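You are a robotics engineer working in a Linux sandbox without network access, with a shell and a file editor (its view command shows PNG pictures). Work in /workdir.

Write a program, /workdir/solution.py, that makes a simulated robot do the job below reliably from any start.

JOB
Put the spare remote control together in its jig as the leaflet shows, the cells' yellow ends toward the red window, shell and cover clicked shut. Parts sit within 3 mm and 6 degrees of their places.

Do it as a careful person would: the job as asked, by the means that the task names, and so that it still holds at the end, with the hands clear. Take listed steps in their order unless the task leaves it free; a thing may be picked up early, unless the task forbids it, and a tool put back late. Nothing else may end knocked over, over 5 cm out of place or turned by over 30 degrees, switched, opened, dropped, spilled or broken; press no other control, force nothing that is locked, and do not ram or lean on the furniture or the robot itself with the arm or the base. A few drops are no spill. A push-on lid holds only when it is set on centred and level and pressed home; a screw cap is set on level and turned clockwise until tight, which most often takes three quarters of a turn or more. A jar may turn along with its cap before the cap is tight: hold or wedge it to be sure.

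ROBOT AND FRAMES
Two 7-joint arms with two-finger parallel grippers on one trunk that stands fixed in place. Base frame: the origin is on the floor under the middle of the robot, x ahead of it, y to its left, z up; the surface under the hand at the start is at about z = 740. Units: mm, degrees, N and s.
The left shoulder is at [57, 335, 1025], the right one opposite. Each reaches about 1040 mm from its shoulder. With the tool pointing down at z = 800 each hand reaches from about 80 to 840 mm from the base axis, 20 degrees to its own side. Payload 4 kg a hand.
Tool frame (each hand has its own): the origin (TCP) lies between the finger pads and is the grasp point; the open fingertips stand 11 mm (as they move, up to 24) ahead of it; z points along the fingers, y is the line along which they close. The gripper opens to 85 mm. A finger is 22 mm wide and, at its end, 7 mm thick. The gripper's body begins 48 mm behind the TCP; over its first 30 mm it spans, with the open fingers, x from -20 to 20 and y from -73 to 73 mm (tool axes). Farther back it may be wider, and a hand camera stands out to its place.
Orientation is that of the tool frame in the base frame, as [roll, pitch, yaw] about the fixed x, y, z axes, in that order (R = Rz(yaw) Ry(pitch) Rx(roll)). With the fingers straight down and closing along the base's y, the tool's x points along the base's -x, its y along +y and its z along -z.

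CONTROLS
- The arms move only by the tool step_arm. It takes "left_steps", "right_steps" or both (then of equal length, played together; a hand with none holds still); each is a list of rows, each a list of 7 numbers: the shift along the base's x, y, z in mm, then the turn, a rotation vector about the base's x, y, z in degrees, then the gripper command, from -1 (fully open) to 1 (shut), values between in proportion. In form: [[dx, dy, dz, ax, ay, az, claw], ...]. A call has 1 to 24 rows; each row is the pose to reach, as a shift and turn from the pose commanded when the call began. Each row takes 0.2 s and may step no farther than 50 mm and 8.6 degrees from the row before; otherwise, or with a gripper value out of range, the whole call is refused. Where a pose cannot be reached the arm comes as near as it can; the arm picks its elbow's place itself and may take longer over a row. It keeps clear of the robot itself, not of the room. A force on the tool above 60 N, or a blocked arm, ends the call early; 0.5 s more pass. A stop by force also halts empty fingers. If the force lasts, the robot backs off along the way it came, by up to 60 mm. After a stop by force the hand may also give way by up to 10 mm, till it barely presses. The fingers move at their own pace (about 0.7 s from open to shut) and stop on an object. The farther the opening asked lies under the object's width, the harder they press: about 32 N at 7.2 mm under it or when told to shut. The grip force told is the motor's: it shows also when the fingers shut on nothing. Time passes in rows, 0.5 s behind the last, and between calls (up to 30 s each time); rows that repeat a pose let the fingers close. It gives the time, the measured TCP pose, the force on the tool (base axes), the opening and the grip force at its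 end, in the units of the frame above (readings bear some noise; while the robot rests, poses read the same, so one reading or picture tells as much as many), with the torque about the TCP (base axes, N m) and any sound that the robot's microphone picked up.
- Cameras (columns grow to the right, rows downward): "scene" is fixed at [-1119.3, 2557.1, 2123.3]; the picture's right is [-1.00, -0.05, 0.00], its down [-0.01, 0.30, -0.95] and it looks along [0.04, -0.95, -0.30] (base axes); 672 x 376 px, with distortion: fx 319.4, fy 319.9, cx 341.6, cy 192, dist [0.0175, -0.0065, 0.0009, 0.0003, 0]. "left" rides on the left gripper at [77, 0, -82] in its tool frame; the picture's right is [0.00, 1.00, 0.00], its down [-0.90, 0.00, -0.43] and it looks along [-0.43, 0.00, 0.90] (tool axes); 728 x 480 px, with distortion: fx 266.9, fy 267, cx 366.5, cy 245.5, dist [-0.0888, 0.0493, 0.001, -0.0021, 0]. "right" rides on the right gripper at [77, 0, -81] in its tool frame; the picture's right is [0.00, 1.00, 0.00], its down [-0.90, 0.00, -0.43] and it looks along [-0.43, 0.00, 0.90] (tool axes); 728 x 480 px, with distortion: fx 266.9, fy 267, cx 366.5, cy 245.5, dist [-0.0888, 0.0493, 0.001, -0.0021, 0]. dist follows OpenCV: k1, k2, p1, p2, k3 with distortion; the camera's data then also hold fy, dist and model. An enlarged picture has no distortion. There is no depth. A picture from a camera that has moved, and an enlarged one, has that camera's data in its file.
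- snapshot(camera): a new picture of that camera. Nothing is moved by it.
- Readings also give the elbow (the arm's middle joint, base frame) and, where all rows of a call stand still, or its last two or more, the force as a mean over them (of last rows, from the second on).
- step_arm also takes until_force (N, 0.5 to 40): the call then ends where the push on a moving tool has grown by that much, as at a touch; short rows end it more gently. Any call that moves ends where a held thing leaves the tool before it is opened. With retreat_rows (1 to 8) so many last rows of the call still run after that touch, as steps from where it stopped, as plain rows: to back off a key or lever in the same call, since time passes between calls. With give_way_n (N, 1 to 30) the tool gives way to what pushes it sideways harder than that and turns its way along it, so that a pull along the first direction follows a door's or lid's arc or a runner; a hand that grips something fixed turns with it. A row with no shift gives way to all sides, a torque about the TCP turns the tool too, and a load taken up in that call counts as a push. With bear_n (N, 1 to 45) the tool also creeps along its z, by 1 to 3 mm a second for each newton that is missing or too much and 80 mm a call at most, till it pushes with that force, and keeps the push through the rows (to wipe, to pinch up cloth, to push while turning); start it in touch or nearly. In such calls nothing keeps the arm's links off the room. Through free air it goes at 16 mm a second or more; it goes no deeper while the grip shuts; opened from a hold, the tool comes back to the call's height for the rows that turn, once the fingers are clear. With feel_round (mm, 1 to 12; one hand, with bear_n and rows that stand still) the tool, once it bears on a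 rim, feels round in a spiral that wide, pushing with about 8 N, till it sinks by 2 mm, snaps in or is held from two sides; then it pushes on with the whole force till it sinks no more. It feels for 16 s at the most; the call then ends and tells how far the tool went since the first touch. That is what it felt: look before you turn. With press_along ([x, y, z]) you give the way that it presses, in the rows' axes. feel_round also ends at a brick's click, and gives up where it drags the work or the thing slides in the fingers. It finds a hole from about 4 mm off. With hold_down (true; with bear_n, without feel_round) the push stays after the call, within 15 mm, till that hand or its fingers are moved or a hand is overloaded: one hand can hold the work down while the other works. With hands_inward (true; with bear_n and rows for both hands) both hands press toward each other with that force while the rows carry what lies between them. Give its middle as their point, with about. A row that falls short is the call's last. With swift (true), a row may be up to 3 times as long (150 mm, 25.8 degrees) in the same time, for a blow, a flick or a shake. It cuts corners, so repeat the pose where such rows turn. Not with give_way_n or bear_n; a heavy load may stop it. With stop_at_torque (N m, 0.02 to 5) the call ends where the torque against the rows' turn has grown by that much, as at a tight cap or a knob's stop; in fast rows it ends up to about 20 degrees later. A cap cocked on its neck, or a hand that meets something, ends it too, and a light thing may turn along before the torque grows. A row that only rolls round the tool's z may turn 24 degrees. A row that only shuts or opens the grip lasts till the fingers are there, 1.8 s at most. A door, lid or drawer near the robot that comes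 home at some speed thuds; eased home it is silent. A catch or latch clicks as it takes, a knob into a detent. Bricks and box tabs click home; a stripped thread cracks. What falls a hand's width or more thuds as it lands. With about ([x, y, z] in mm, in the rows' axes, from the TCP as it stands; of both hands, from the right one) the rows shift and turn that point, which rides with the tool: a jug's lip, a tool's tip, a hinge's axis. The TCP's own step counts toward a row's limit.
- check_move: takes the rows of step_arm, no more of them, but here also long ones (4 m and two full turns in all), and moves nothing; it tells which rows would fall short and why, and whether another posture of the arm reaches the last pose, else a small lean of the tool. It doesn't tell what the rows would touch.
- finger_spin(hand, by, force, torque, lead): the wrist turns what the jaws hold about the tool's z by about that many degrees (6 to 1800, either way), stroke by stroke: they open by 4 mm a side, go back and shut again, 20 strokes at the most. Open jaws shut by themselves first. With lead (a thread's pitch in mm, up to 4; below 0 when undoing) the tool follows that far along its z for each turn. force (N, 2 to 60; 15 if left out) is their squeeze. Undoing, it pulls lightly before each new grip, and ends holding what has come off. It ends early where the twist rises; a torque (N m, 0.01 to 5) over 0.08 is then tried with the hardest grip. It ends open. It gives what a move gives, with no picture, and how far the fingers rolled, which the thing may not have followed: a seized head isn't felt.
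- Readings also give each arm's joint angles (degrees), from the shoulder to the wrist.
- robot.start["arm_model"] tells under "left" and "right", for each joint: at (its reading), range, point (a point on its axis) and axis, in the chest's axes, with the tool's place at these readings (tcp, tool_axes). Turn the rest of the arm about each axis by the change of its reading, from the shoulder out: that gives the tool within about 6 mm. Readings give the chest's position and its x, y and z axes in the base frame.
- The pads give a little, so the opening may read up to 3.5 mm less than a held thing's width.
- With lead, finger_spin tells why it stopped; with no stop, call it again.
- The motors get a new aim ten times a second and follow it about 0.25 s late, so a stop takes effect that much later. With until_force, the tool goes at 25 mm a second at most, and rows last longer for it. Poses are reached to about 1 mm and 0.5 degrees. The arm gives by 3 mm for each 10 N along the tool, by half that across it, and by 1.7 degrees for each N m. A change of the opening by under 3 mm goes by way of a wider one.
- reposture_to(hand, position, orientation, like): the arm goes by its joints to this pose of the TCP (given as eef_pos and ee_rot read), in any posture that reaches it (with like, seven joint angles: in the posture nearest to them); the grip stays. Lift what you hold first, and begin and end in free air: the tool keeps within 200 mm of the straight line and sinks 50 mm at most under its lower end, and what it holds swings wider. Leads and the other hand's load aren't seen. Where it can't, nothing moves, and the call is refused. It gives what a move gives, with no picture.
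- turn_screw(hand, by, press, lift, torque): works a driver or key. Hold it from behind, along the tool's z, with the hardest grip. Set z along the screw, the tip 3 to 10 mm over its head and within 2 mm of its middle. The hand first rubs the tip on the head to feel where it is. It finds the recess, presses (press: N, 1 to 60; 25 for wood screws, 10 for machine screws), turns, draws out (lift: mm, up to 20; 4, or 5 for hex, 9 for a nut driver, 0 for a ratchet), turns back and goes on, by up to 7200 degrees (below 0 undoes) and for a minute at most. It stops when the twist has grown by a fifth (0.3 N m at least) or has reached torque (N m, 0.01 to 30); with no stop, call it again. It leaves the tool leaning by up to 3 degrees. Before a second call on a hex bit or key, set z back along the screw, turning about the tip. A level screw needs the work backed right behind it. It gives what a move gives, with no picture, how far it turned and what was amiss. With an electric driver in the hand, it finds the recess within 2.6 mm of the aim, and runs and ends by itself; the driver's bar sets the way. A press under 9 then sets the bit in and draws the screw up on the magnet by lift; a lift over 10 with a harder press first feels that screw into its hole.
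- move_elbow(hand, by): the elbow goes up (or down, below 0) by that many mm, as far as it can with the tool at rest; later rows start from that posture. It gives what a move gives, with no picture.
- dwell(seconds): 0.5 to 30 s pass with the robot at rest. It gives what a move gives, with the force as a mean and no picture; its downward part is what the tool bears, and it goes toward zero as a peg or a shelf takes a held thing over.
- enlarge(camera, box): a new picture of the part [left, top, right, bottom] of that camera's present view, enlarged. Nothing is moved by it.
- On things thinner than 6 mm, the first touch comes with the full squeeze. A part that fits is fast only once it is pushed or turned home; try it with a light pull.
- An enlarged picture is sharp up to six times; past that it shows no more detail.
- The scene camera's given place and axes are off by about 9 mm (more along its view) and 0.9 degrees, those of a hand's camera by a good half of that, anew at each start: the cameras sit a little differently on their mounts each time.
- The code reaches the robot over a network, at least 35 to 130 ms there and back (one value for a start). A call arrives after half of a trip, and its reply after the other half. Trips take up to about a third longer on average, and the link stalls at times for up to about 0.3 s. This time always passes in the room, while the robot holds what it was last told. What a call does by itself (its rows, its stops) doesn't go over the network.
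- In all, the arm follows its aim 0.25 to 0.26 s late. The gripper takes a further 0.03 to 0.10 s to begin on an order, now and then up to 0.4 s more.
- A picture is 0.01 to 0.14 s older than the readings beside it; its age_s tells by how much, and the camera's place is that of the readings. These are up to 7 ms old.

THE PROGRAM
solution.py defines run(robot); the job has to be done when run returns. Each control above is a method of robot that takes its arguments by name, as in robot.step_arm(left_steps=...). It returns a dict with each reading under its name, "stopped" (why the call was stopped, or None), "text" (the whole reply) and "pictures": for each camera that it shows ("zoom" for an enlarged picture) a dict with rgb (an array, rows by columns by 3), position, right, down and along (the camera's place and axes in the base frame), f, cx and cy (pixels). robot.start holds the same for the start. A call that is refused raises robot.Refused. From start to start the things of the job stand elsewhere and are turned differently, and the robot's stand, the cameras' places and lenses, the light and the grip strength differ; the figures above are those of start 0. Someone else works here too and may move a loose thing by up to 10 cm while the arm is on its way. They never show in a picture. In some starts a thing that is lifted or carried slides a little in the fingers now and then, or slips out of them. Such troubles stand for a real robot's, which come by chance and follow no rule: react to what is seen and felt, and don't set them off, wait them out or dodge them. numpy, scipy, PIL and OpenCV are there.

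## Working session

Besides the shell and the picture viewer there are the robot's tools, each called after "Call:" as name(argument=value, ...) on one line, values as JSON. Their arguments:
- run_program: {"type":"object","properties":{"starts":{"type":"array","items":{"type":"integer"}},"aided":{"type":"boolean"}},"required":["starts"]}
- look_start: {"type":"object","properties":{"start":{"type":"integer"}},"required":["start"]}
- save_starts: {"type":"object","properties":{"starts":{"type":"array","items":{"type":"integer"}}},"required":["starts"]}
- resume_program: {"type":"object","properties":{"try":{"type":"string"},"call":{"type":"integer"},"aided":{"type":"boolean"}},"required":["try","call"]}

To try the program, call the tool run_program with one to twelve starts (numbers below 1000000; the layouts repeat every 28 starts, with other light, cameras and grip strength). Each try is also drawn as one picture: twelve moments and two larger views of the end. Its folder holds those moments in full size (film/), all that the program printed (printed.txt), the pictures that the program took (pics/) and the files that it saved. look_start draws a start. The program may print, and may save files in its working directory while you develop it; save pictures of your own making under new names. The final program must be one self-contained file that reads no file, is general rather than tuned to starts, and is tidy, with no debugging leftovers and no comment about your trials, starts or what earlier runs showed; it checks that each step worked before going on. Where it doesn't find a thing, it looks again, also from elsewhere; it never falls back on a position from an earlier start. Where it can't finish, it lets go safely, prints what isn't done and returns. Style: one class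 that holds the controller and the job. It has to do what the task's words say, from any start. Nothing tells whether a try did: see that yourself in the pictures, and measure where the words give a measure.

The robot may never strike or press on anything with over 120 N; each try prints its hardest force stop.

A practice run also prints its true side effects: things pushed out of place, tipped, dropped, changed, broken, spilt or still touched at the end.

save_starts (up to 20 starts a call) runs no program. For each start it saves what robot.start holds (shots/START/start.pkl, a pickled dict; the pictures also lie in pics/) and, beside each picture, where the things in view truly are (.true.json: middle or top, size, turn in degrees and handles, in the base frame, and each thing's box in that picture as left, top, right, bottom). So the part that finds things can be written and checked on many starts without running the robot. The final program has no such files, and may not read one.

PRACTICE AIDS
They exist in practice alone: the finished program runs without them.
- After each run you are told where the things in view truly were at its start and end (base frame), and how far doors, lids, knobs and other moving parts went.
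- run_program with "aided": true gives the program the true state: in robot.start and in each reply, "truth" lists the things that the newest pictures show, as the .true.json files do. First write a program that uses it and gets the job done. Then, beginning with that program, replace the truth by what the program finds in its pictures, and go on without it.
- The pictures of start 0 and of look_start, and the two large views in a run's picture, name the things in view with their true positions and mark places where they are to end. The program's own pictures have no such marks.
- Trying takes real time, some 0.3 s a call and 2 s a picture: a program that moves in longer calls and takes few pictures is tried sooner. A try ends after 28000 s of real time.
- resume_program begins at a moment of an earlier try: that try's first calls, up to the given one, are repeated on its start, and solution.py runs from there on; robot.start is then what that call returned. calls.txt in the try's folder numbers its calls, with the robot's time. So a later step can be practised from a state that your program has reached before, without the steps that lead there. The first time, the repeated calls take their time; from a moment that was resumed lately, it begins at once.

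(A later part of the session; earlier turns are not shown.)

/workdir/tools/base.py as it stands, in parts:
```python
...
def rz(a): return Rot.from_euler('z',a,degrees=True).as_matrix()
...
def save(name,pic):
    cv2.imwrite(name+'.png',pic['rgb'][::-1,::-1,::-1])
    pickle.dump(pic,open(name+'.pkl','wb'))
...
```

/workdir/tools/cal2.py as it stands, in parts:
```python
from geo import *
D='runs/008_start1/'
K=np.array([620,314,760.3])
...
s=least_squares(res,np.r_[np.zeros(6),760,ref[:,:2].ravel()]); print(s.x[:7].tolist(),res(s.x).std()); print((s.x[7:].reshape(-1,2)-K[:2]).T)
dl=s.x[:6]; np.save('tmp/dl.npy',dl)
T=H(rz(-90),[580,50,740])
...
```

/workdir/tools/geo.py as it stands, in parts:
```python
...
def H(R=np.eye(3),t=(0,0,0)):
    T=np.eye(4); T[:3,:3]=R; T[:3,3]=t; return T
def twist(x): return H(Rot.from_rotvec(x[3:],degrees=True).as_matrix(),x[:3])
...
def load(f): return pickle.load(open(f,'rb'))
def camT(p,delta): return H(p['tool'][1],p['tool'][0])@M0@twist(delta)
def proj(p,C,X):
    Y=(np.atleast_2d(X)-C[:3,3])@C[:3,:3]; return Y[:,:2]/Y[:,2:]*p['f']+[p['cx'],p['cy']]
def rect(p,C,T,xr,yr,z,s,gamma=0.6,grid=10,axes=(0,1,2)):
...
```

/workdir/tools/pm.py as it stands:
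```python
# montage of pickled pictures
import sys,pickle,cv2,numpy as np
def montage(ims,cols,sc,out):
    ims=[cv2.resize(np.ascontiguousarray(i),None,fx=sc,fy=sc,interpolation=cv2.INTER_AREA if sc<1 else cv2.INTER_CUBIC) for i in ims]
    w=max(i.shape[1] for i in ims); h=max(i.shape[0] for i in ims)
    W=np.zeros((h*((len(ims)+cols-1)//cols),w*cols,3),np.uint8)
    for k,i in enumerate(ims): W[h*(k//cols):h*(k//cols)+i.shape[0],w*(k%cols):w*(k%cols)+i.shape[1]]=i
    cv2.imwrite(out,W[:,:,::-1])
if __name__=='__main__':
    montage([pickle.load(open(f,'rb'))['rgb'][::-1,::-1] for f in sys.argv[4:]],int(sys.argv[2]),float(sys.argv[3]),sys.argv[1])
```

View /workdir/tmp/a.png

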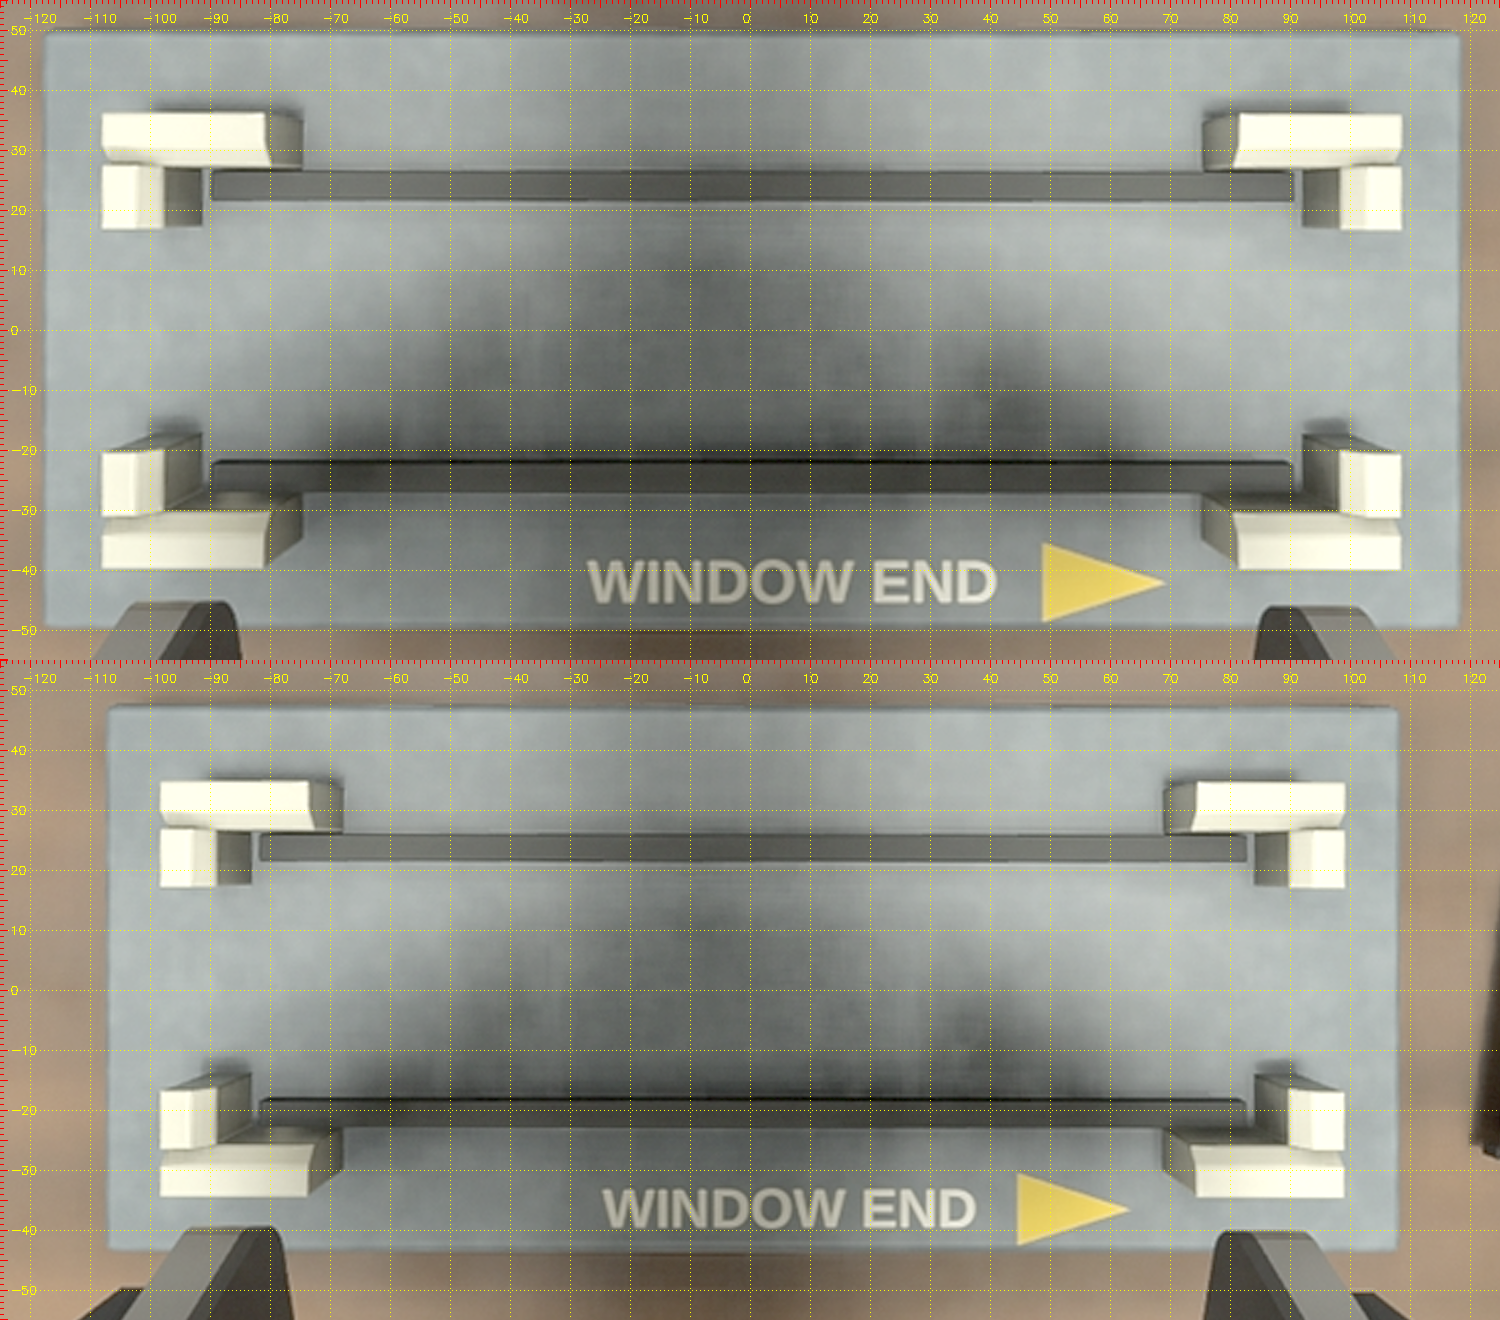

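```bash
cd /workdir && cat > tools/fitter.py <<'E'
from geo import *
def move(T,X): return X@T[:3,:3].T+T[:3,3]
inv=np.linalg.inv
def loop(*pts): return [(a,b) for a,b in zip(pts,pts[1:]+pts[:1])]
def flat(x0,x1,y0,y1,z): return loop((x0,y0,z),(x1,y0,z),(x1,y1,z),(x0,y1,z))
def uprights(x0,x1,y0,y1,z0,z1): return [((x,y,z0),(x,y,z1)) for x in(x0,x1) for y in (y0,y1)]
def cage(x0,x1,y0,y1,z0,z1): return flat(x0,x1,y0,y1,z0)+flat(x0,x1,y0,y1,z1)+uprights(x0,x1,y0,y1,z0,z1)
def ring(x,y,z,r,n=10):
    a=np.arange(n)*2*np.pi/n; r=r/np.cos(np.pi/n)
    return loop(*[(x+r*np.cos(t),y+r*np.sin(t),z) for t in a])
def model(boxes,lines,step=2.5):
    P=[];D=[];I=[]
    for i,(a,b) in enumerate(lines):
        a=np.array(a,float);b=np.array(b,float);L=np.linalg.norm(b-a);n=max(1,int(L/step))
        P.append(a+(np.arange(n)[:,None]+.5)/n*(b-a));D.append(np.tile((b-a)/L,(n,1)));I+=[i]*n
    return dict(boxes=np.array(boxes,float),pts=np.vstack(P),dirs=np.vstack(D),ids=np.array(I),lines=lines)
def hidden(boxes,X,eye,shrink=0.25):
    d=eye-X; d=np.where(np.abs(d)<1e-9,1e-9,d)[:,None]
    a=(boxes[:,0::2]+shrink-X[:,None])/d; b=(boxes[:,1::2]-shrink-X[:,None])/d
    lo=np.minimum(a,b).max(2); hi=np.maximum(a,b).min(2)
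    return ((lo<hi)&(hi>0)&(lo<1)).any(1)
def tip(gap): return 11+13*(1-(gap/85)**2)
def finger_boxes(gap):
    g=gap/2;t=tip(gap)
    return np.array([b for lo,hi in((g-1,g+9),(-g-9,-g+1)) for b in[(-12,12,lo,hi,t-70,t+1)]]+[(-20,20,g,75,-80,t-30),(-20,20,-75,-g,-80,t-30),(-38,38,-45,45,-150,-48)])
def prep(p):
    if 'img' not in p: p['img']=cv2.GaussianBlur(p['rgb'].astype(np.float32),(0,0),0.8)
    return p
def visible(m,T,p,C):
    X=m['pts']; eye=move(inv(T),C[:3,3]); ok=~hidden(m['boxes'],X,eye)
    Tt=inv(H(p['tool'][1],p['tool'][0])); ok&=~hidden(finger_boxes(p['gap']),move(Tt@T,X),move(Tt,C[:3,3]),0)
    uv=proj(p,C,move(T,X)); t=proj(p,C,move(T,X+m['dirs']*.1))-uv
    ok&=(uv>4).all(1)&(uv<np.array(p['rgb'].shape[1::-1])-5).all(1)
    t/=np.linalg.norm(t,axis=1,keepdims=True)+1e-9
    return np.flatnonzero(ok),uv[ok],t[ok]
def find_edges(p,uv,t,R):
    n=t[:,::-1]*[1,-1]; s=np.arange(-int(R*2)-4,int(R*2)+5)/2
    g=uv[:,None,None]+s[None,:,None,None]*n[:,None,None]+np.array([-2,0,2])[None,None,:,None]*t[:,None,None]
    v=cv2.remap(prep(p)['img'],g.reshape(len(uv),-1,2).astype(np.float32),None,cv2.INTER_LINEAR,borderMode=cv2.BORDER_REPLICATE).reshape(len(uv),len(s),3,3).mean(2)
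    G=np.linalg.norm(v[:,4:]-v[:,:-4],axis=2)/(v.mean((1,2))[:,None]+25); s=s[2:-2]
    pk=(G[:,1:-1]>=G[:,2:])&(G[:,1:-1]>G[:,:-2])
    sc=np.where(pk,np.minimum(G[:,1:-1],0.35)*np.exp(-(s[1:-1]/R)**2),0); k=sc.argmax(1)+1; i=np.arange(len(uv))
    a,b,c=G[i,k-1],G[i,k],G[i,k+1]
    off=s[k]+0.25*(a-c)/np.minimum(a-2*b+c,-1e-9)
    ok=sc.max(1)>0
    return n,np.where(ok,off,0),np.where(ok,np.clip((b-0.03)/0.12,0,1),0)
def fit(m,T,pics,delta,sig=(5,5,5,5,5,5),dsig=None,Rs=(8,5,4,3,2.5,2)):
    T0=T; x=np.r_[np.zeros(6),delta].astype(float); x0=x.copy()
    W=1/np.r_[sig,dsig if dsig is not None else [1e-4]*6]
    for R in Rs:
        obs=[]
        for p in pics:
            i,uv,t=visible(m,T0@twist(x[:6]),p,camT(p,x[6:]))
            if len(i)==0: continue
            n,off,w=find_edges(p,uv,t,R); obs.append((p,i,uv+n*off[:,None],n,w))
        w0=np.concatenate([o[4] for o in obs])
        def res(x): return np.concatenate([((proj(p,camT(p,x[6:]),move(T0@twist(x[:6]),m['pts'][i]))-q)*n).sum(1) for p,i,q,n,w in obs])
        r=res(x); J=np.stack([(res(x+e*.01)-r)/.01 for e in np.eye(12)],1); dx=np.zeros(12)
        for k in range(5):
            w=w0/(1+((r+J@dx)/(R/4))**2)/4
            dx=np.linalg.solve((J.T*w)@J+np.diag(W**2),-(J.T*w)@r-W**2*(x-x0))
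        x=x+dx
    r=res(x)
    return T0@twist(x[:6]),x[6:],dict(q=float((w0*(np.abs(r)<1)).mean()),rms=float(np.sqrt((w*r*r).sum()/w.sum())),n=len(r))
def report(m,T,pics,delta,R=4,groups=None):
    rows={}
    for k,p in enumerate(pics):
        C=camT(p,delta); i,uv,t=visible(m,T,p,C)
        if len(i)==0: continue
        n,off,w=find_edges(p,uv,t,R); X=m['pts'][i]
        J=np.stack([((proj(p,C,move(T,X+e*.01))-uv)*n).sum(1)/.01 for e in np.eye(3)],1)
        for a,b,c,d in zip(m['ids'][i],J,off,w): rows.setdefault(a,[]).append(np.r_[b,c,d])
    for a in sorted(rows):
        l=np.array(m['lines'][a],float)
        if np.linalg.norm(l[1]-l[0])<4: continue
        A=np.array(rows[a]); J,o,w0=A[:,:3],A[:,3],A[:,4]; d=np.zeros(3)
        for k in range(6):
            w=w0/(1+((o-J@d)/(1 if k else 3))**2); d=np.linalg.solve((J.T*w)@J+np.eye(3)*3,(J.T*w)@o)
        print(' '.join(f'{u:g}' if u==v else f'{u:g}..{v:g}' for u,v in l.T.round(2)),'->',d.round(1),'n',len(o),'w %.1f'%w.mean())
def draw(m,T,p,delta,gamma=0.6):
    im=(255*np.clip(p['rgb']/np.percentile(p['rgb'],99.5),0,1)**gamma).astype(np.uint8)
    i,uv,t=visible(m,T,p,camT(p,delta))
    for u in uv: cv2.circle(im,(int(u[0]*16),int(u[1]*16)),12,(255,0,255),-1,cv2.LINE_AA,4)
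    return im[::-1,::-1]
def show(T): return f"{T[:3,3]} ypr {Rot.from_matrix(T[:3,:3]).as_euler('ZYX',degrees=True)}"
def mirror(lines,sx=(1,-1),sy=(1,-1)): return [tuple((p[0]*a,p[1]*b,p[2]) for p in l) for a in sx for b in sy for l in lines]
def mbox(b,sx=(1,-1),sy=(1,-1)): return [(*sorted((b[0]*a,b[1]*a)),*sorted((b[2]*c,b[3]*c)),b[4],b[5]) for a in sx for c in sy]
E
cat > tmp/j.py <<'E'
import sys; sys.path.insert(0,'tools')
from fitter import *
D='runs/008_start1/'
dl=np.load('tmp/dl.npy')
post=[((74.5,34.5,30),(99,34.5,30)),((99,17,30),(99,26.5,30)),((74.5,26.5,26),(90,26.5,26)),((74.5,34.5,10),(99,34.5,10)),((74.5,34.5,10),(74.5,34.5,30)),((99,34.5,10),(99,34.5,30)),((74.5,26.5,14),(74.5,26.5,26)),((90.7,17,10),(90.7,17,26)),((99,17,10),(99,17,30)),((90.7,17,26),(90.7,26.5,26)),((74.5,26.5,10),(74.5,34.5,10)),((90.7,17,10),(99,17,10)),((74.5,30,30),(99,30,30))]
lines=flat(-118,118,-50,50,10)+flat(-118,118,-50,50,0)+loop((48.5,-35.3,10),(48.5,-48.6,10),(69,-42,10))+mirror([((-90,21.5,14),(90,21.5,14)),((-74,26.5,14),(74,26.5,14)),((-90,21.5,10),(90,21.5,10)),((-74,26.5,10),(74,26.5,10))],sx=(1,))+mirror(post)
boxes=[(-118,118,-50,50,0,10)]+mbox((74.5,99,26.5,34.5,10,26))+mbox((74.5,99,30,34.5,10,30))+mbox((90.7,99,17,26.5,10,26))+mbox((94,99,17,26.5,10,30))+mbox((-90,90,21.5,26.5,10,14),sx=(1,))
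m=model(boxes,lines)
pics=[load(D+f'jl{i}.pkl') for i in range(6)]
T,d,info=fit(m,H(rz(-90),[580,50,740]),pics,dl); print(show(T),info)
m2=model(boxes,lines[:32])
report(m2,T,pics+[load(D+f) for f in('jl0_0.pkl','jl0_1.pkl','jl3_0.pkl','jl3_1.pkl')],dl,R=5)
T2,d,info=fit(m,H(rz(-90),[580,50,740]),pics,dl,dsig=[5,5,5,1,1,1]); print(show(T2),d,dl,info)
pics=[load(D+f'jr{i}.pkl') for i in range(6)]
T2,d,info=fit(m,H(rz(-90),[580,50,740]),pics,np.zeros(6),sig=(5,5,5,.1,.1,5),dsig=[5,5,5,1,1,1],Rs=(20,20,15,12,8,5,4,3,2)); print(show(T2),d,info)
np.save('tmp/dr.npy',d)
montage([draw(m,T,load(D+'jl3_0.pkl'),dl),draw(m,T2,pics[3],d)],2,1,'tmp/a.png')
E
python3 tmp/j.py
```

```text
[580.2   50.02 740.5 ] ypr [-90.07  -0.03   0.18] {'q': 0.6540579199790955, 'rms': 0.5281909716638536, 'n': 5599}
-118..118 -50 10 -> [-0.   0.5 -0.9] n 583 w 0.7
118 -50..50 10 -> [-0.6  0.   0.8] n 210 w 0.9
118..-118 50 10 -> [-0.  -1.1  0.8] n 533 w 0.7
-118 50..-50 10 -> [-0.2  0.  -0.8] n 187 w 0.5
-118..118 -50 0 -> [-0.   0.4 -1. ] n 338 w 0.7
-118 50..-50 0 -> [-0.3  0.  -0. ] n 42 w 0.9
48.5 -35.3..-48.6 10 -> [-0.4 -0.   1.2] n 35 w 0.8
48.5..69 -48.6..-42 10 -> [-0.1  0.2  1. ] n 56 w 0.8
69..48.5 -42..-35.3 10 -> [0.1 0.2 1.4] n 56 w 0.9
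-90..90 21.5 14 -> [-0.  -0.6  1.2] n 463 w 0.8
-74..74 26.5 14 -> [-0.  -0.2  0.6] n 380 w 0.9
-90..90 21.5 10 -> [ 0.  -0.3  1.4] n 461 w 0.9
-74..74 26.5 10 -> [-0.   0.1  0. ] n 59 w 1.0
-90..90 -21.5 14 -> [-0.   0.4  0.5] n 476 w 0.7
-74..74 -26.5 14 -> [ 0.  -0.1 -0.8] n 390 w 0.7
-90..90 -21.5 10 -> [ 0.   0.  -0.2] n 216 w 0.9
-74..74 -26.5 10 -> [ 0.  -0.1  2. ] n 212 w 0.7
74.5..99 34.5 30 -> [ 0.  -0.1 -0.8] n 55 w 0.9
99 17..26.5 30 -> [-0.1 -0.  -0.8] n 18 w 0.9
74.5..90 26.5 26 -> [0.  0.1 0.1] n 42 w 0.9
74.5..99 34.5 10 -> [0.  0.3 0. ] n 2 w 0.1
74.5 34.5 10..30 -> [-0.1 -0.   0. ] n 56 w 0.7
99 34.5 10..30 -> [-0.   0.2  0. ] n 3 w 1.0
74.5 26.5 14..26 -> [-0.5  0.   0. ] n 28 w 0.6
90.7 17 10..26 -> [ 0.3  0.1 -0. ] n 42 w 0.8
99 17 10..30 -> [-0.   0.1  0. ] n 48 w 0.7
90.7 17..26.5 26 -> [0.3 0.  0.1] n 21 w 0.9
74.5 26.5..34.5 10 -> [ 0.  -0.   0.8] n 17 w 0.9
90.7..99 17 10 -> [-0.   0.1  0.8] n 20 w 0.8
74.5..99 30 30 -> [-0.  -0.7 -0.7] n 61 w 0.5
[580.16  49.9  741.42] ypr [-90.51   0.     0.16] [ 0.76 -1.52 -3.99  0.21 -0.56  0.45] [ 0.81 -0.58 -2.44  0.47 -0.56  0.02] {'q': 0.724744439125061, 'rms': 0.48830404173936437, 'n': 5605}
[580.14  49.92 741.44] ypr [-89.85  -0.02   0.04] [ 1.47 -3.56 -6.22  0.06 -0.03 -0.31] {'q': 0.6716402173042297, 'rms': 0.5063545690709317, 'n': 5667}
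```

View /workdir/tmp/a.png

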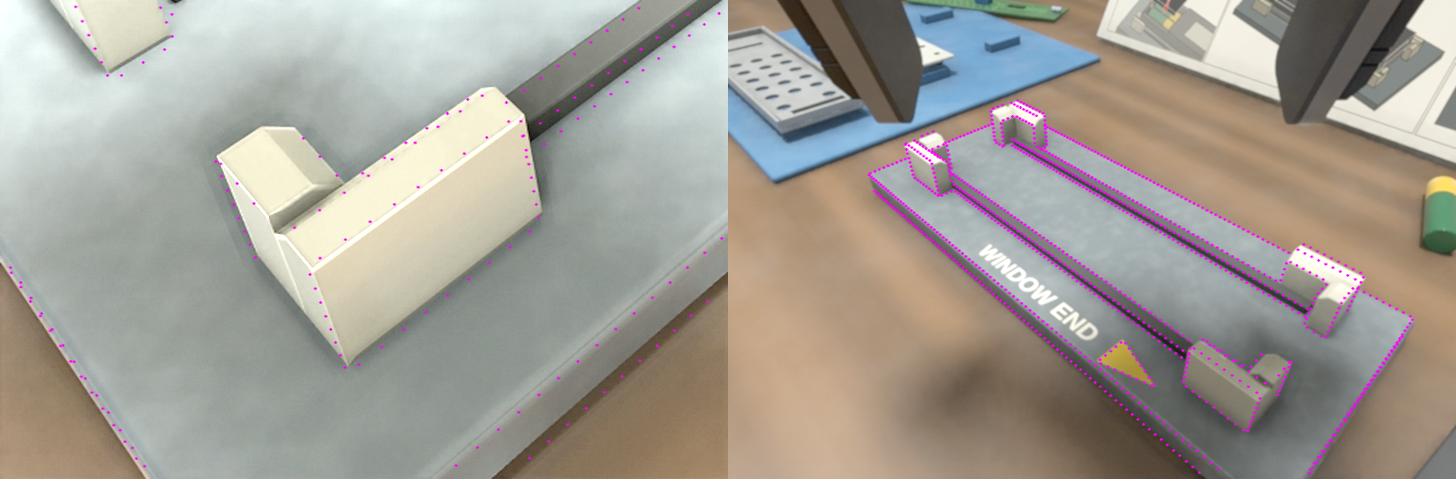

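```bash
cd /workdir && cat > tmp/j.py <<'E'
import sys; sys.path.insert(0,'tools')
from fitter import *
D='runs/008_start1/'
dl=np.load('tmp/dl.npy'); dr=np.load('tmp/dr.npy')
post=[((74.5,34.5,30),(99,34.5,30)),((99,17,30),(99,26.5,30)),((74.5,26.6,26.5),(90,26.6,26.5)),((74.5,34.5,12),(99,34.5,12)),((74.5,34.5,12),(74.5,34.5,30)),((99,34.5,12),(99,34.5,30)),((74.3,26.6,16),(74.3,26.6,26)),((91,17,12),(91,17,26)),((99,17,12),(99,17,30)),((91,17,26.5),(91,26.5,26.5)),((74.5,26.5,12),(74.5,34.5,12)),((91,17,12),(99,17,12)),((74.5,29.5,30),(99,29.5,30)),((74.5,29.5,30),(74.5,34.5,30)),((94,17,30),(99,17,30))]
lines=loop((48.2,-35.3,12),(48.2,-48.4,12),(69,-41.8,12))+mirror([((-90,21.2,15.5),(90,21.2,15.5)),((-74,26.4,15.5),(74,26.4,15.5)),((-90,21.2,12),(90,21.2,12)),((-74,26.4,12),(74,26.4,12))],sx=(1,))+mirror(post)
boxes=[(-118,118,-50,50,0,12)]+mbox((74.5,99,26.5,34.5,12,26))+mbox((74.5,99,30,34.5,12,30))+mbox((90.7,99,17,26.5,12,26))+mbox((94,99,17,26.5,12,30))+mbox((-90,90,21.2,26.4,12,15.5),sx=(1,))
m=model(boxes,lines)
pics=[load(D+f'jl{i}.pkl') for i in range(6)]
T,d,info=fit(m,H(rz(-90),[580,50,740]),pics,dl); print(show(T),info)
report(model(boxes,lines[:26]),T,pics+[load(D+f) for f in('jl0_0.pkl','jl0_1.pkl','jl3_0.pkl','jl3_1.pkl')],dl,R=4)
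T2,d,info=fit(m,H(rz(-90),[580,50,740]),pics,dl,dsig=[5,5,5,1,1,1]); print(show(T2),d,dl,info)
pics=[load(D+f'jr{i}.pkl') for i in range(6)]
T2,d,info=fit(m,H(rz(-90),[580,50,740]),pics,dr,sig=(5,5,5,.1,.1,5),dsig=[5,5,5,1,1,1]); print(show(T2),d,info)
T2,d,info=fit(m,H(rz(-90),[580,50,740]),pics,dr,sig=(5,5,.01,.1,.1,5),dsig=[5,5,5,1,1,1]); print(show(T2),d,info)
np.save('tmp/dr.npy',d); dr=d
T=H(rz(-90),[540,330,753])
R=lambda f,dd,*a,**k: rect(load(D+f+'.pkl'),camT(load(D+f+'.pkl'),dd),*a,**k)
montage([R('fs0_0',dl,T,(-95,-40),(-30,30),7.3,12,gamma=1),R('fs0_1',dl,T,(40,95),(-30,30),7.3,12,gamma=1),R('fs1_1',dl,T,(40,95),(-30,30),7.3,12,gamma=1),R('fs2_1',dl,T,(40,95),(-30,30),7.3,12,gamma=1)],2,1,'tmp/a.png')
E
python3 tmp/j.py
```

```text
[580.15  49.89 739.76] ypr [-90.07   0.1   -0.  ] {'q': 0.8794649839401245, 'rms': 0.40783595868262396, 'n': 3998}
48.2 -35.3..-48.4 12 -> [-0.3 -0.   0.1] n 35 w 0.8
48.2..69 -48.4..-41.8 12 -> [-0.1  0.3  0.6] n 56 w 0.8
69..48.2 -41.8..-35.3 12 -> [0.  0.1 0.2] n 56 w 0.9
-90..90 21.2 15.5 -> [ 0.  -0.3  0.6] n 463 w 0.8
-74..74 26.4 15.5 -> [ 0.  -0.1  0. ] n 381 w 0.8
-90..90 21.2 12 -> [ 0.  -0.   0.3] n 462 w 0.9
-74..74 26.4 12 -> [-0.   0.2  0. ] n 59 w 1.0
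-90..90 -21.2 15.5 -> [-0.   0.2 -0.3] n 478 w 0.7
-74..74 -26.4 15.5 -> [0.  0.2 0.2] n 391 w 0.9
-90..90 -21.2 12 -> [-0.  -0.1 -0.6] n 216 w 0.9
-74..74 -26.4 12 -> [0.  0.2 0. ] n 213 w 0.8
74.5..99 34.5 30 -> [ 0.  -0.1  0.2] n 55 w 0.9
99 17..26.5 30 -> [-0.2  0.   0.1] n 18 w 1.0
74.5..90 26.6 26.5 -> [ 0.  -0.   0.6] n 42 w 0.9
74.5..99 34.5 12 -> [0.  0.3 0. ] n 2 w 0.1
74.5 34.5 12..30 -> [-0.3 -0.1  0. ] n 49 w 0.7
99 34.5 12..30 -> [-0.   0.2 -0. ] n 3 w 1.0
74.3 26.6 16..26 -> [-0.5 -0.1 -0. ] n 28 w 0.7
91 17 12..26 -> [-0.1  0.1 -0. ] n 35 w 0.9
99 17 12..30 -> [-0.1  0.1 -0. ] n 43 w 0.7
91 17..26.5 26.5 -> [-0.1  0.   0.5] n 21 w 0.9
74.5 26.5..34.5 12 -> [-0.2 -0.  -0. ] n 18 w 0.9
91..99 17 12 -> [ 0. -0.  0.] n 21 w 0.8
74.5..99 29.5 30 -> [-0.  -0.1 -0.2] n 61 w 0.6
74.5 29.5..34.5 30 -> [-0.3 -0.  -0. ] n 14 w 0.9
94..99 17 30 -> [ 0.  -0.1 -0. ] n 12 w 0.9
[580.16  49.91 740.15] ypr [-89.94  -0.1    0.15] [ 0.37 -1.02 -3.11  0.32 -0.47 -0.1 ] [ 0.81 -0.58 -2.44  0.47 -0.56  0.02] {'q': 0.9008935689926147, 'rms': 0.3615082544239242, 'n': 3994}
[580.11  49.89 740.38] ypr [-90.22   0.05   0.07] [ 1.14 -3.39 -5.39  0.07  0.05  0.05] {'q': 0.8344383835792542, 'rms': 0.40566535280369104, 'n': 4054}
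[580.16  49.95 740.  ] ypr [-90.21   0.03   0.06] [ 1.1  -3.67 -5.02  0.03  0.06  0.04] {'q': 0.8319414258003235, 'rms': 0.41446178644294457, 'n': 4054}
```

View /workdir/tmp/a.png

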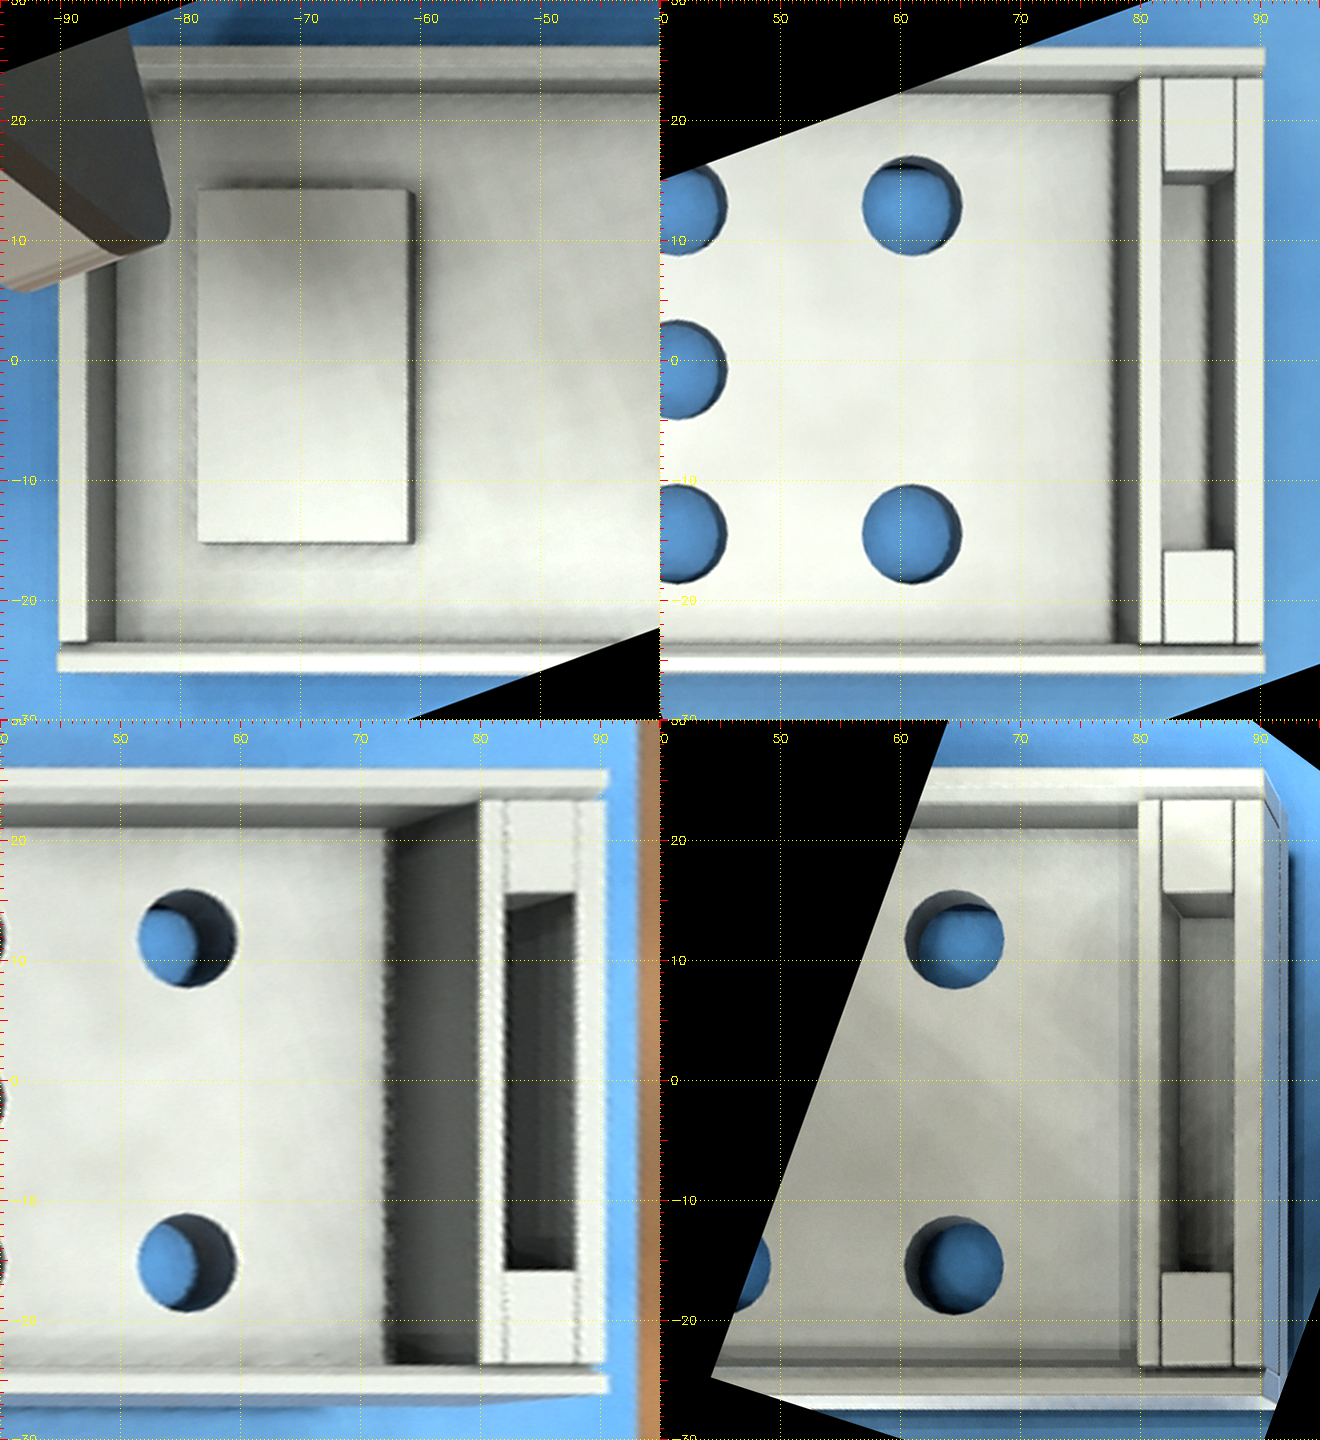

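```bash
cd /workdir && cat > tmp/j.py <<'E'
import sys; sys.path.insert(0,'tools')
from fitter import *
D='runs/008_start1/'
dl=np.load('tmp/dl.npy'); dr=np.load('tmp/dr.npy')
lines=flat(-30,90,-26,26,19.5)+[((-90,s*26,0),(90,s*26,0)) for s in(1,-1)]+flat(-3,47,-17,17,19.5)
m=model([(-30,90,-26,26,0,19.5),(-90,-30,-26,26,0,12)],lines)
pics=[load(D+f'bs{i}.pkl') for i in range(4)]
T,d,info=fit(m,H(rz(65),[741,-305,745]),pics,dr,sig=(1,1,.3,.3,.3,1)); print(show(T),info); np.save('tmp/Tbs.npy',T)
report(m,T,pics,dr,R=8)
ims=[]
for i in range(4):
    p=load(D+f'bs{i}_0.pkl'); ims.append((255*np.clip(p['rgb']/np.percentile(p['rgb'],60)/1.6,0,1)**.6).astype(np.uint8)[::-1,::-1])
p=load(D+'bs2_1.pkl'); ims.append((255*np.clip(p['rgb']/np.percentile(p['rgb'],60)/1.6,0,1)**.6).astype(np.uint8)[::-1,::-1])
ims.append(draw(m,T,pics[0],dr))
montage(ims,2,1,'tmp/a.png')
E
python3 tmp/j.py
```

```text
[ 740.69 -305.21  744.45] ypr [64.79 -0.46  0.32] {'q': 0.504513680934906, 'rms': 0.5392104417857269, 'n': 1024}
-30..90 -26 19.5 -> [0.  0.3 0.2] n 192 w 0.7
90 -26..26 19.5 -> [ 1.  -0.  -0.7] n 80 w 0.7
90..-30 26 19.5 -> [-0.   0.1  0.1] n 192 w 0.7
-30 26..-26 19.5 -> [ 0.4  0.  -0.6] n 80 w 0.7
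-90..90 26 0 -> [-0.  -0.1  0.3] n 216 w 0.5
-3..47 -17 19.5 -> [0.  1.9 0.9] n 80 w 0.8
47 -17..17 19.5 -> [-1.  -0.   0.4] n 52 w 0.8
47..-3 17 19.5 -> [-0.  -1.6  0.7] n 80 w 0.8
-3 17..-17 19.5 -> [-1.6 -0.   0.8] n 52 w 0.9
```

View /workdir/tmp/a.png

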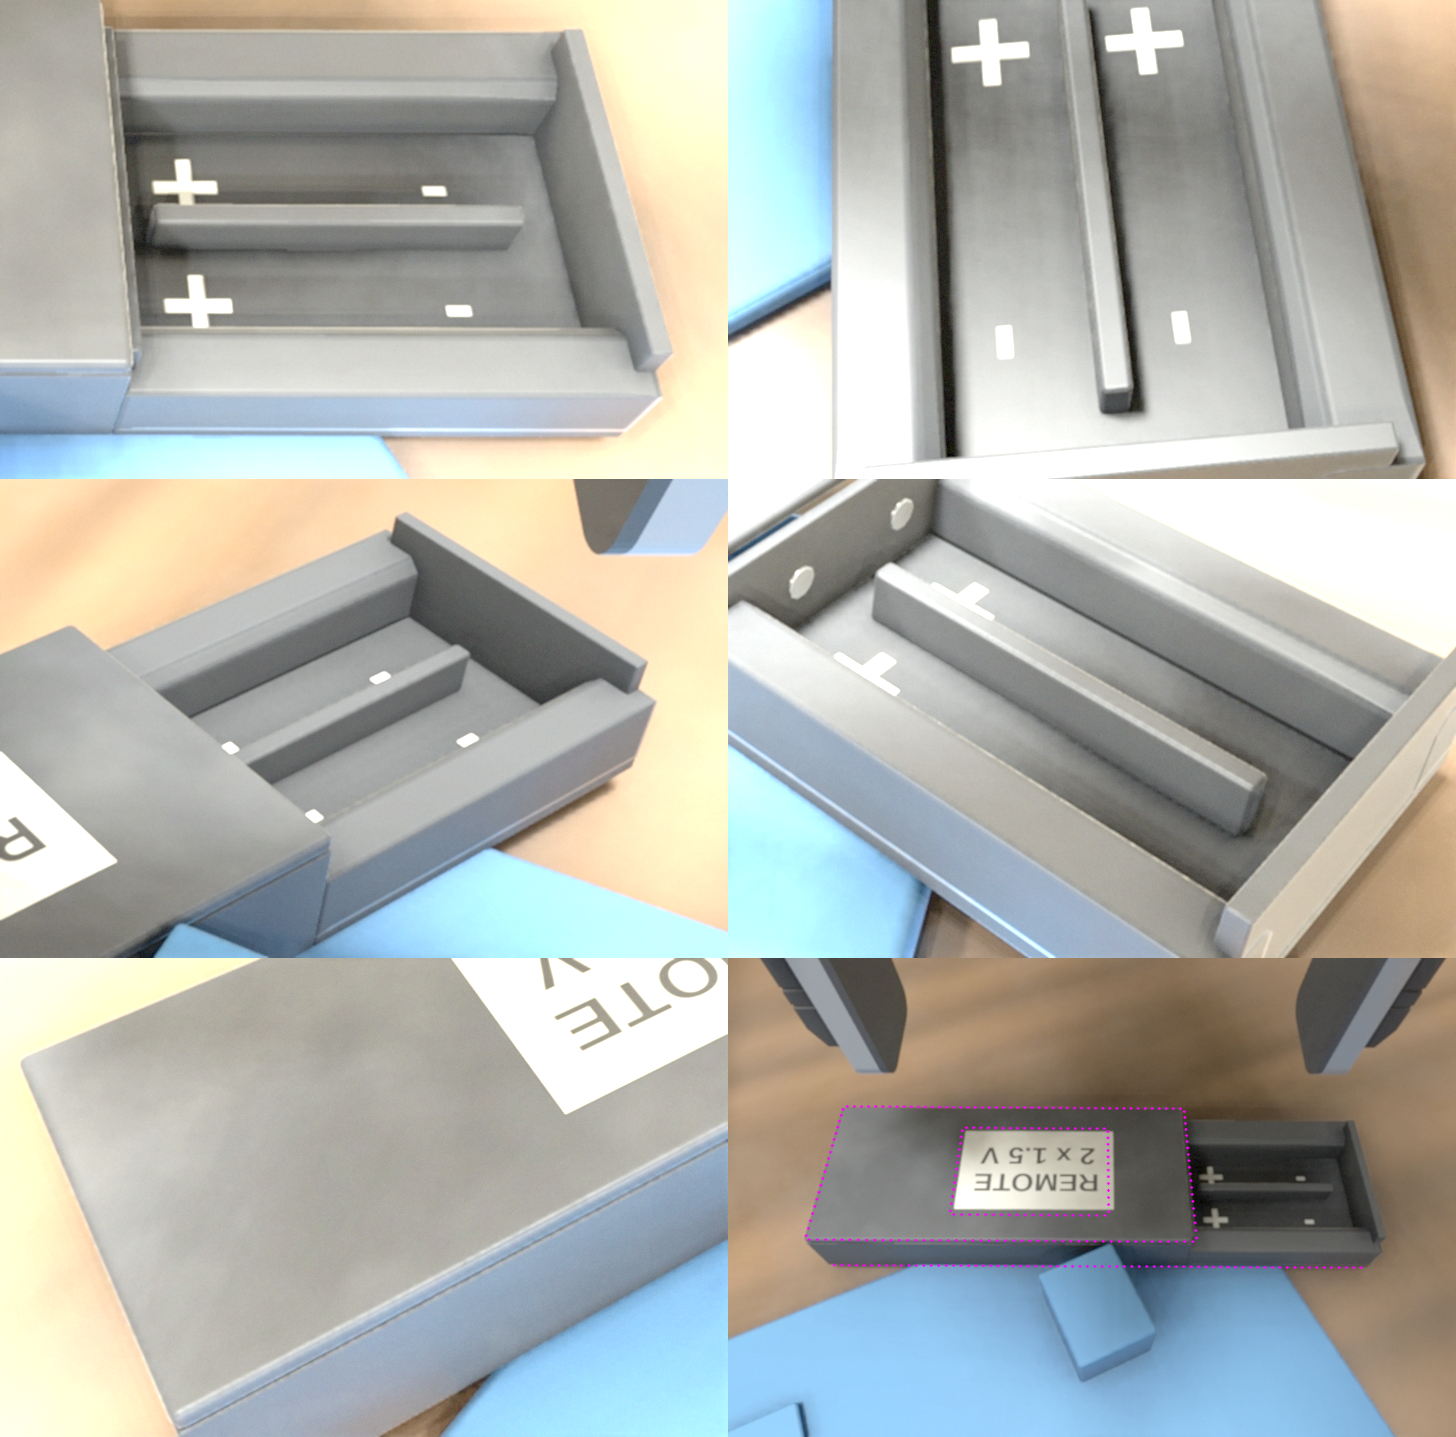

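```bash
cd /workdir && cat > tmp/j.py <<'E'
import sys; sys.path.insert(0,'tools')
from fitter import *
D='runs/008_start1/'
dl=np.load('tmp/dl.npy'); dr=np.load('tmp/dr.npy')
lines=flat(-30,90,-26,26,19.3)+[((-90,s*26,0),(90,s*26,0)) for s in(1,-1)]+flat(-5,45,-15.5,15.5,19.7)
m=model([(-30,90,-26,26,0,19.5),(-90,-30,-26,26,0,12)],lines)
pics=[load(D+f'bs{i}.pkl') for i in range(4)]
T,d,info=fit(m,H(rz(65),[741,-305,745]),pics,dr,sig=(1,1,.3,.3,.3,1)); print(show(T),info); np.save('tmp/Tbs.npy',T)
report(m,T,pics,dr,R=4)
# triangulate hand-picked corners (pixel positions in the 180-degree-turned pictures)
def tri(T,*obs,dd=dr):
    A=np.zeros((3,3));b=np.zeros(3)
    for f,u,v in obs:
        p=load(D+f+'.pkl'); C=inv(T)@camT(p,dd); hh,ww=p['rgb'].shape[:2]
        d=C[:3,:3]@[(ww-1-u-p['cx'])/p['f'],(hh-1-v-p['cy'])/p['f'],1]; d/=np.linalg.norm(d); P=np.eye(3)-np.outer(d,d); A+=P;b+=P@C[:3,3]
    return np.linalg.solve(A,b)
a,b,c,d='bs0_0','bs1_0','bs2_0','bs3_0'
print('plus far',tri(T,(a,185,188),(b,1145-728,42)))
print('plus near',tri(T,(a,199,306),(b,990-728,52)))
print('minus far',tri(T,(a,434,191),(b,1181-728,327),(c,380,677-479)))
print('minus near',tri(T,(a,459,311),(b,1005-728,341),(c,468,740-479)))
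print('rib end top far',tri(T,(a,522,208),(b,1129-728,388),(c,460,646-479)))
print('rib end bottom near',tri(T,(a,509,249),(b,1102-728,412),(c,462,690-479)))
print('rib start top',tri(T,(a,156,207),(d,890-728,563-479)))
print('endwall top far inner',tri(T,(a,566,30),(b,1390-728,423),(c,395,518-479)))
print('endwall top far outer',tri(T,(a,582,31),(c,405,513-479)))
print('endwall top near outer',tri(T,(a,671,352),(c,647,662-479),(d,1243-728,915-479)))
print('endwall top near inner',tri(T,(a,653,353),(c,638,668-479),(d,1226-728,905-479)))
print('side top near outer end',tri(T,(a,661,397),(c,657,701-479)))
print('side top near outer start',tri(T,(a,131,397),(c,328,866-479)))
print('side chamfer low far',tri(T,(a,555,100),(c,417,570-479)))
print('side chamfer top far',tri(T,(a,555,82),(c,409,553-479)))
print('floor corner far',tri(T,(a,535,135),(c,411,617-479)))
R=lambda f,dd,*a,**k: rect(load(D+f+'.pkl'),camT(load(D+f+'.pkl'),dd),*a,**k)
Ts=H(rz(-109),[503,-132,745]); Tc=H(rz(83),[569,-119,745])
g=lambda f:(255*np.clip(load(D+f+'.pkl')['rgb']/np.percentile(load(D+f+'.pkl')['rgb'],95),0,1)**.6).astype(np.uint8)[::-1,::-1]
montage([R('sp0',dr,Ts,(-12,12),(-20,20),13.5,12),R('sp1',dr,Ts,(-20,20),(-4,20),-2,12,axes=(1,2,0)),R('sp2',dr,Ts,(-20,20),(-4,20),-1.5,12,axes=(1,2,0)),g('sp3')[100:400,130:610],g('cv1')[60:420,120:600],g('cv2')[60:420,120:600]],3,1,'tmp/a.png')
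E
python3 tmp/j.py
```

```text
[ 740.91 -304.36  745.17] ypr [64.56  0.24  0.29] {'q': 0.6823365092277527, 'rms': 0.5263993432532013, 'n': 1016}
-30..90 -26 19.3 -> [0.  0.2 0.1] n 192 w 0.7
90 -26..26 19.3 -> [-0.1  0.  -0.1] n 80 w 0.7
90..-30 26 19.3 -> [-0.  0.  0.] n 192 w 0.7
-30 26..-26 19.3 -> [0.2 0.  0. ] n 80 w 0.7
-90..90 26 0 -> [0.  0.  0.2] n 216 w 0.5
-5..45 -15.5 19.7 -> [0.  0.4 0.3] n 80 w 0.8
45 -15.5..15.5 19.7 -> [-0.1  0.   0.1] n 48 w 0.8
45..-5 15.5 19.7 -> [ 0.  -0.2  0. ] n 80 w 0.8
-5 15.5..-15.5 19.7 -> [-0.7  0.  -0.2] n 48 w 0.9
plus far [-41.62  -7.92   1.8 ]
plus near [-41.63   9.59   2.03]
minus far [-73.79  -7.65   2.05]
minus near [-73.8    9.94   1.91]
rib end top far [-81.52  -1.01   8.63]
rib end bottom near [-81.52   1.25   2.17]
rib start top [-36.08  -0.31   9.09]
endwall top far inner [-88.64 -22.79  16.35]
endwall top far outer [-91.35 -23.51  15.67]
endwall top near outer [-90.06  23.16  16.71]
endwall top near inner [-88.42  23.01  16.31]
side top near outer end [-91.26  25.67  11.01]
side top near outer start [-29.93  26.25  13.45]
side chamfer low far [-88.5  -16.7   10.14]
side chamfer top far [-87.83 -18.08  12.52]
floor corner far [-89.3  -16.89   1.31]
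```

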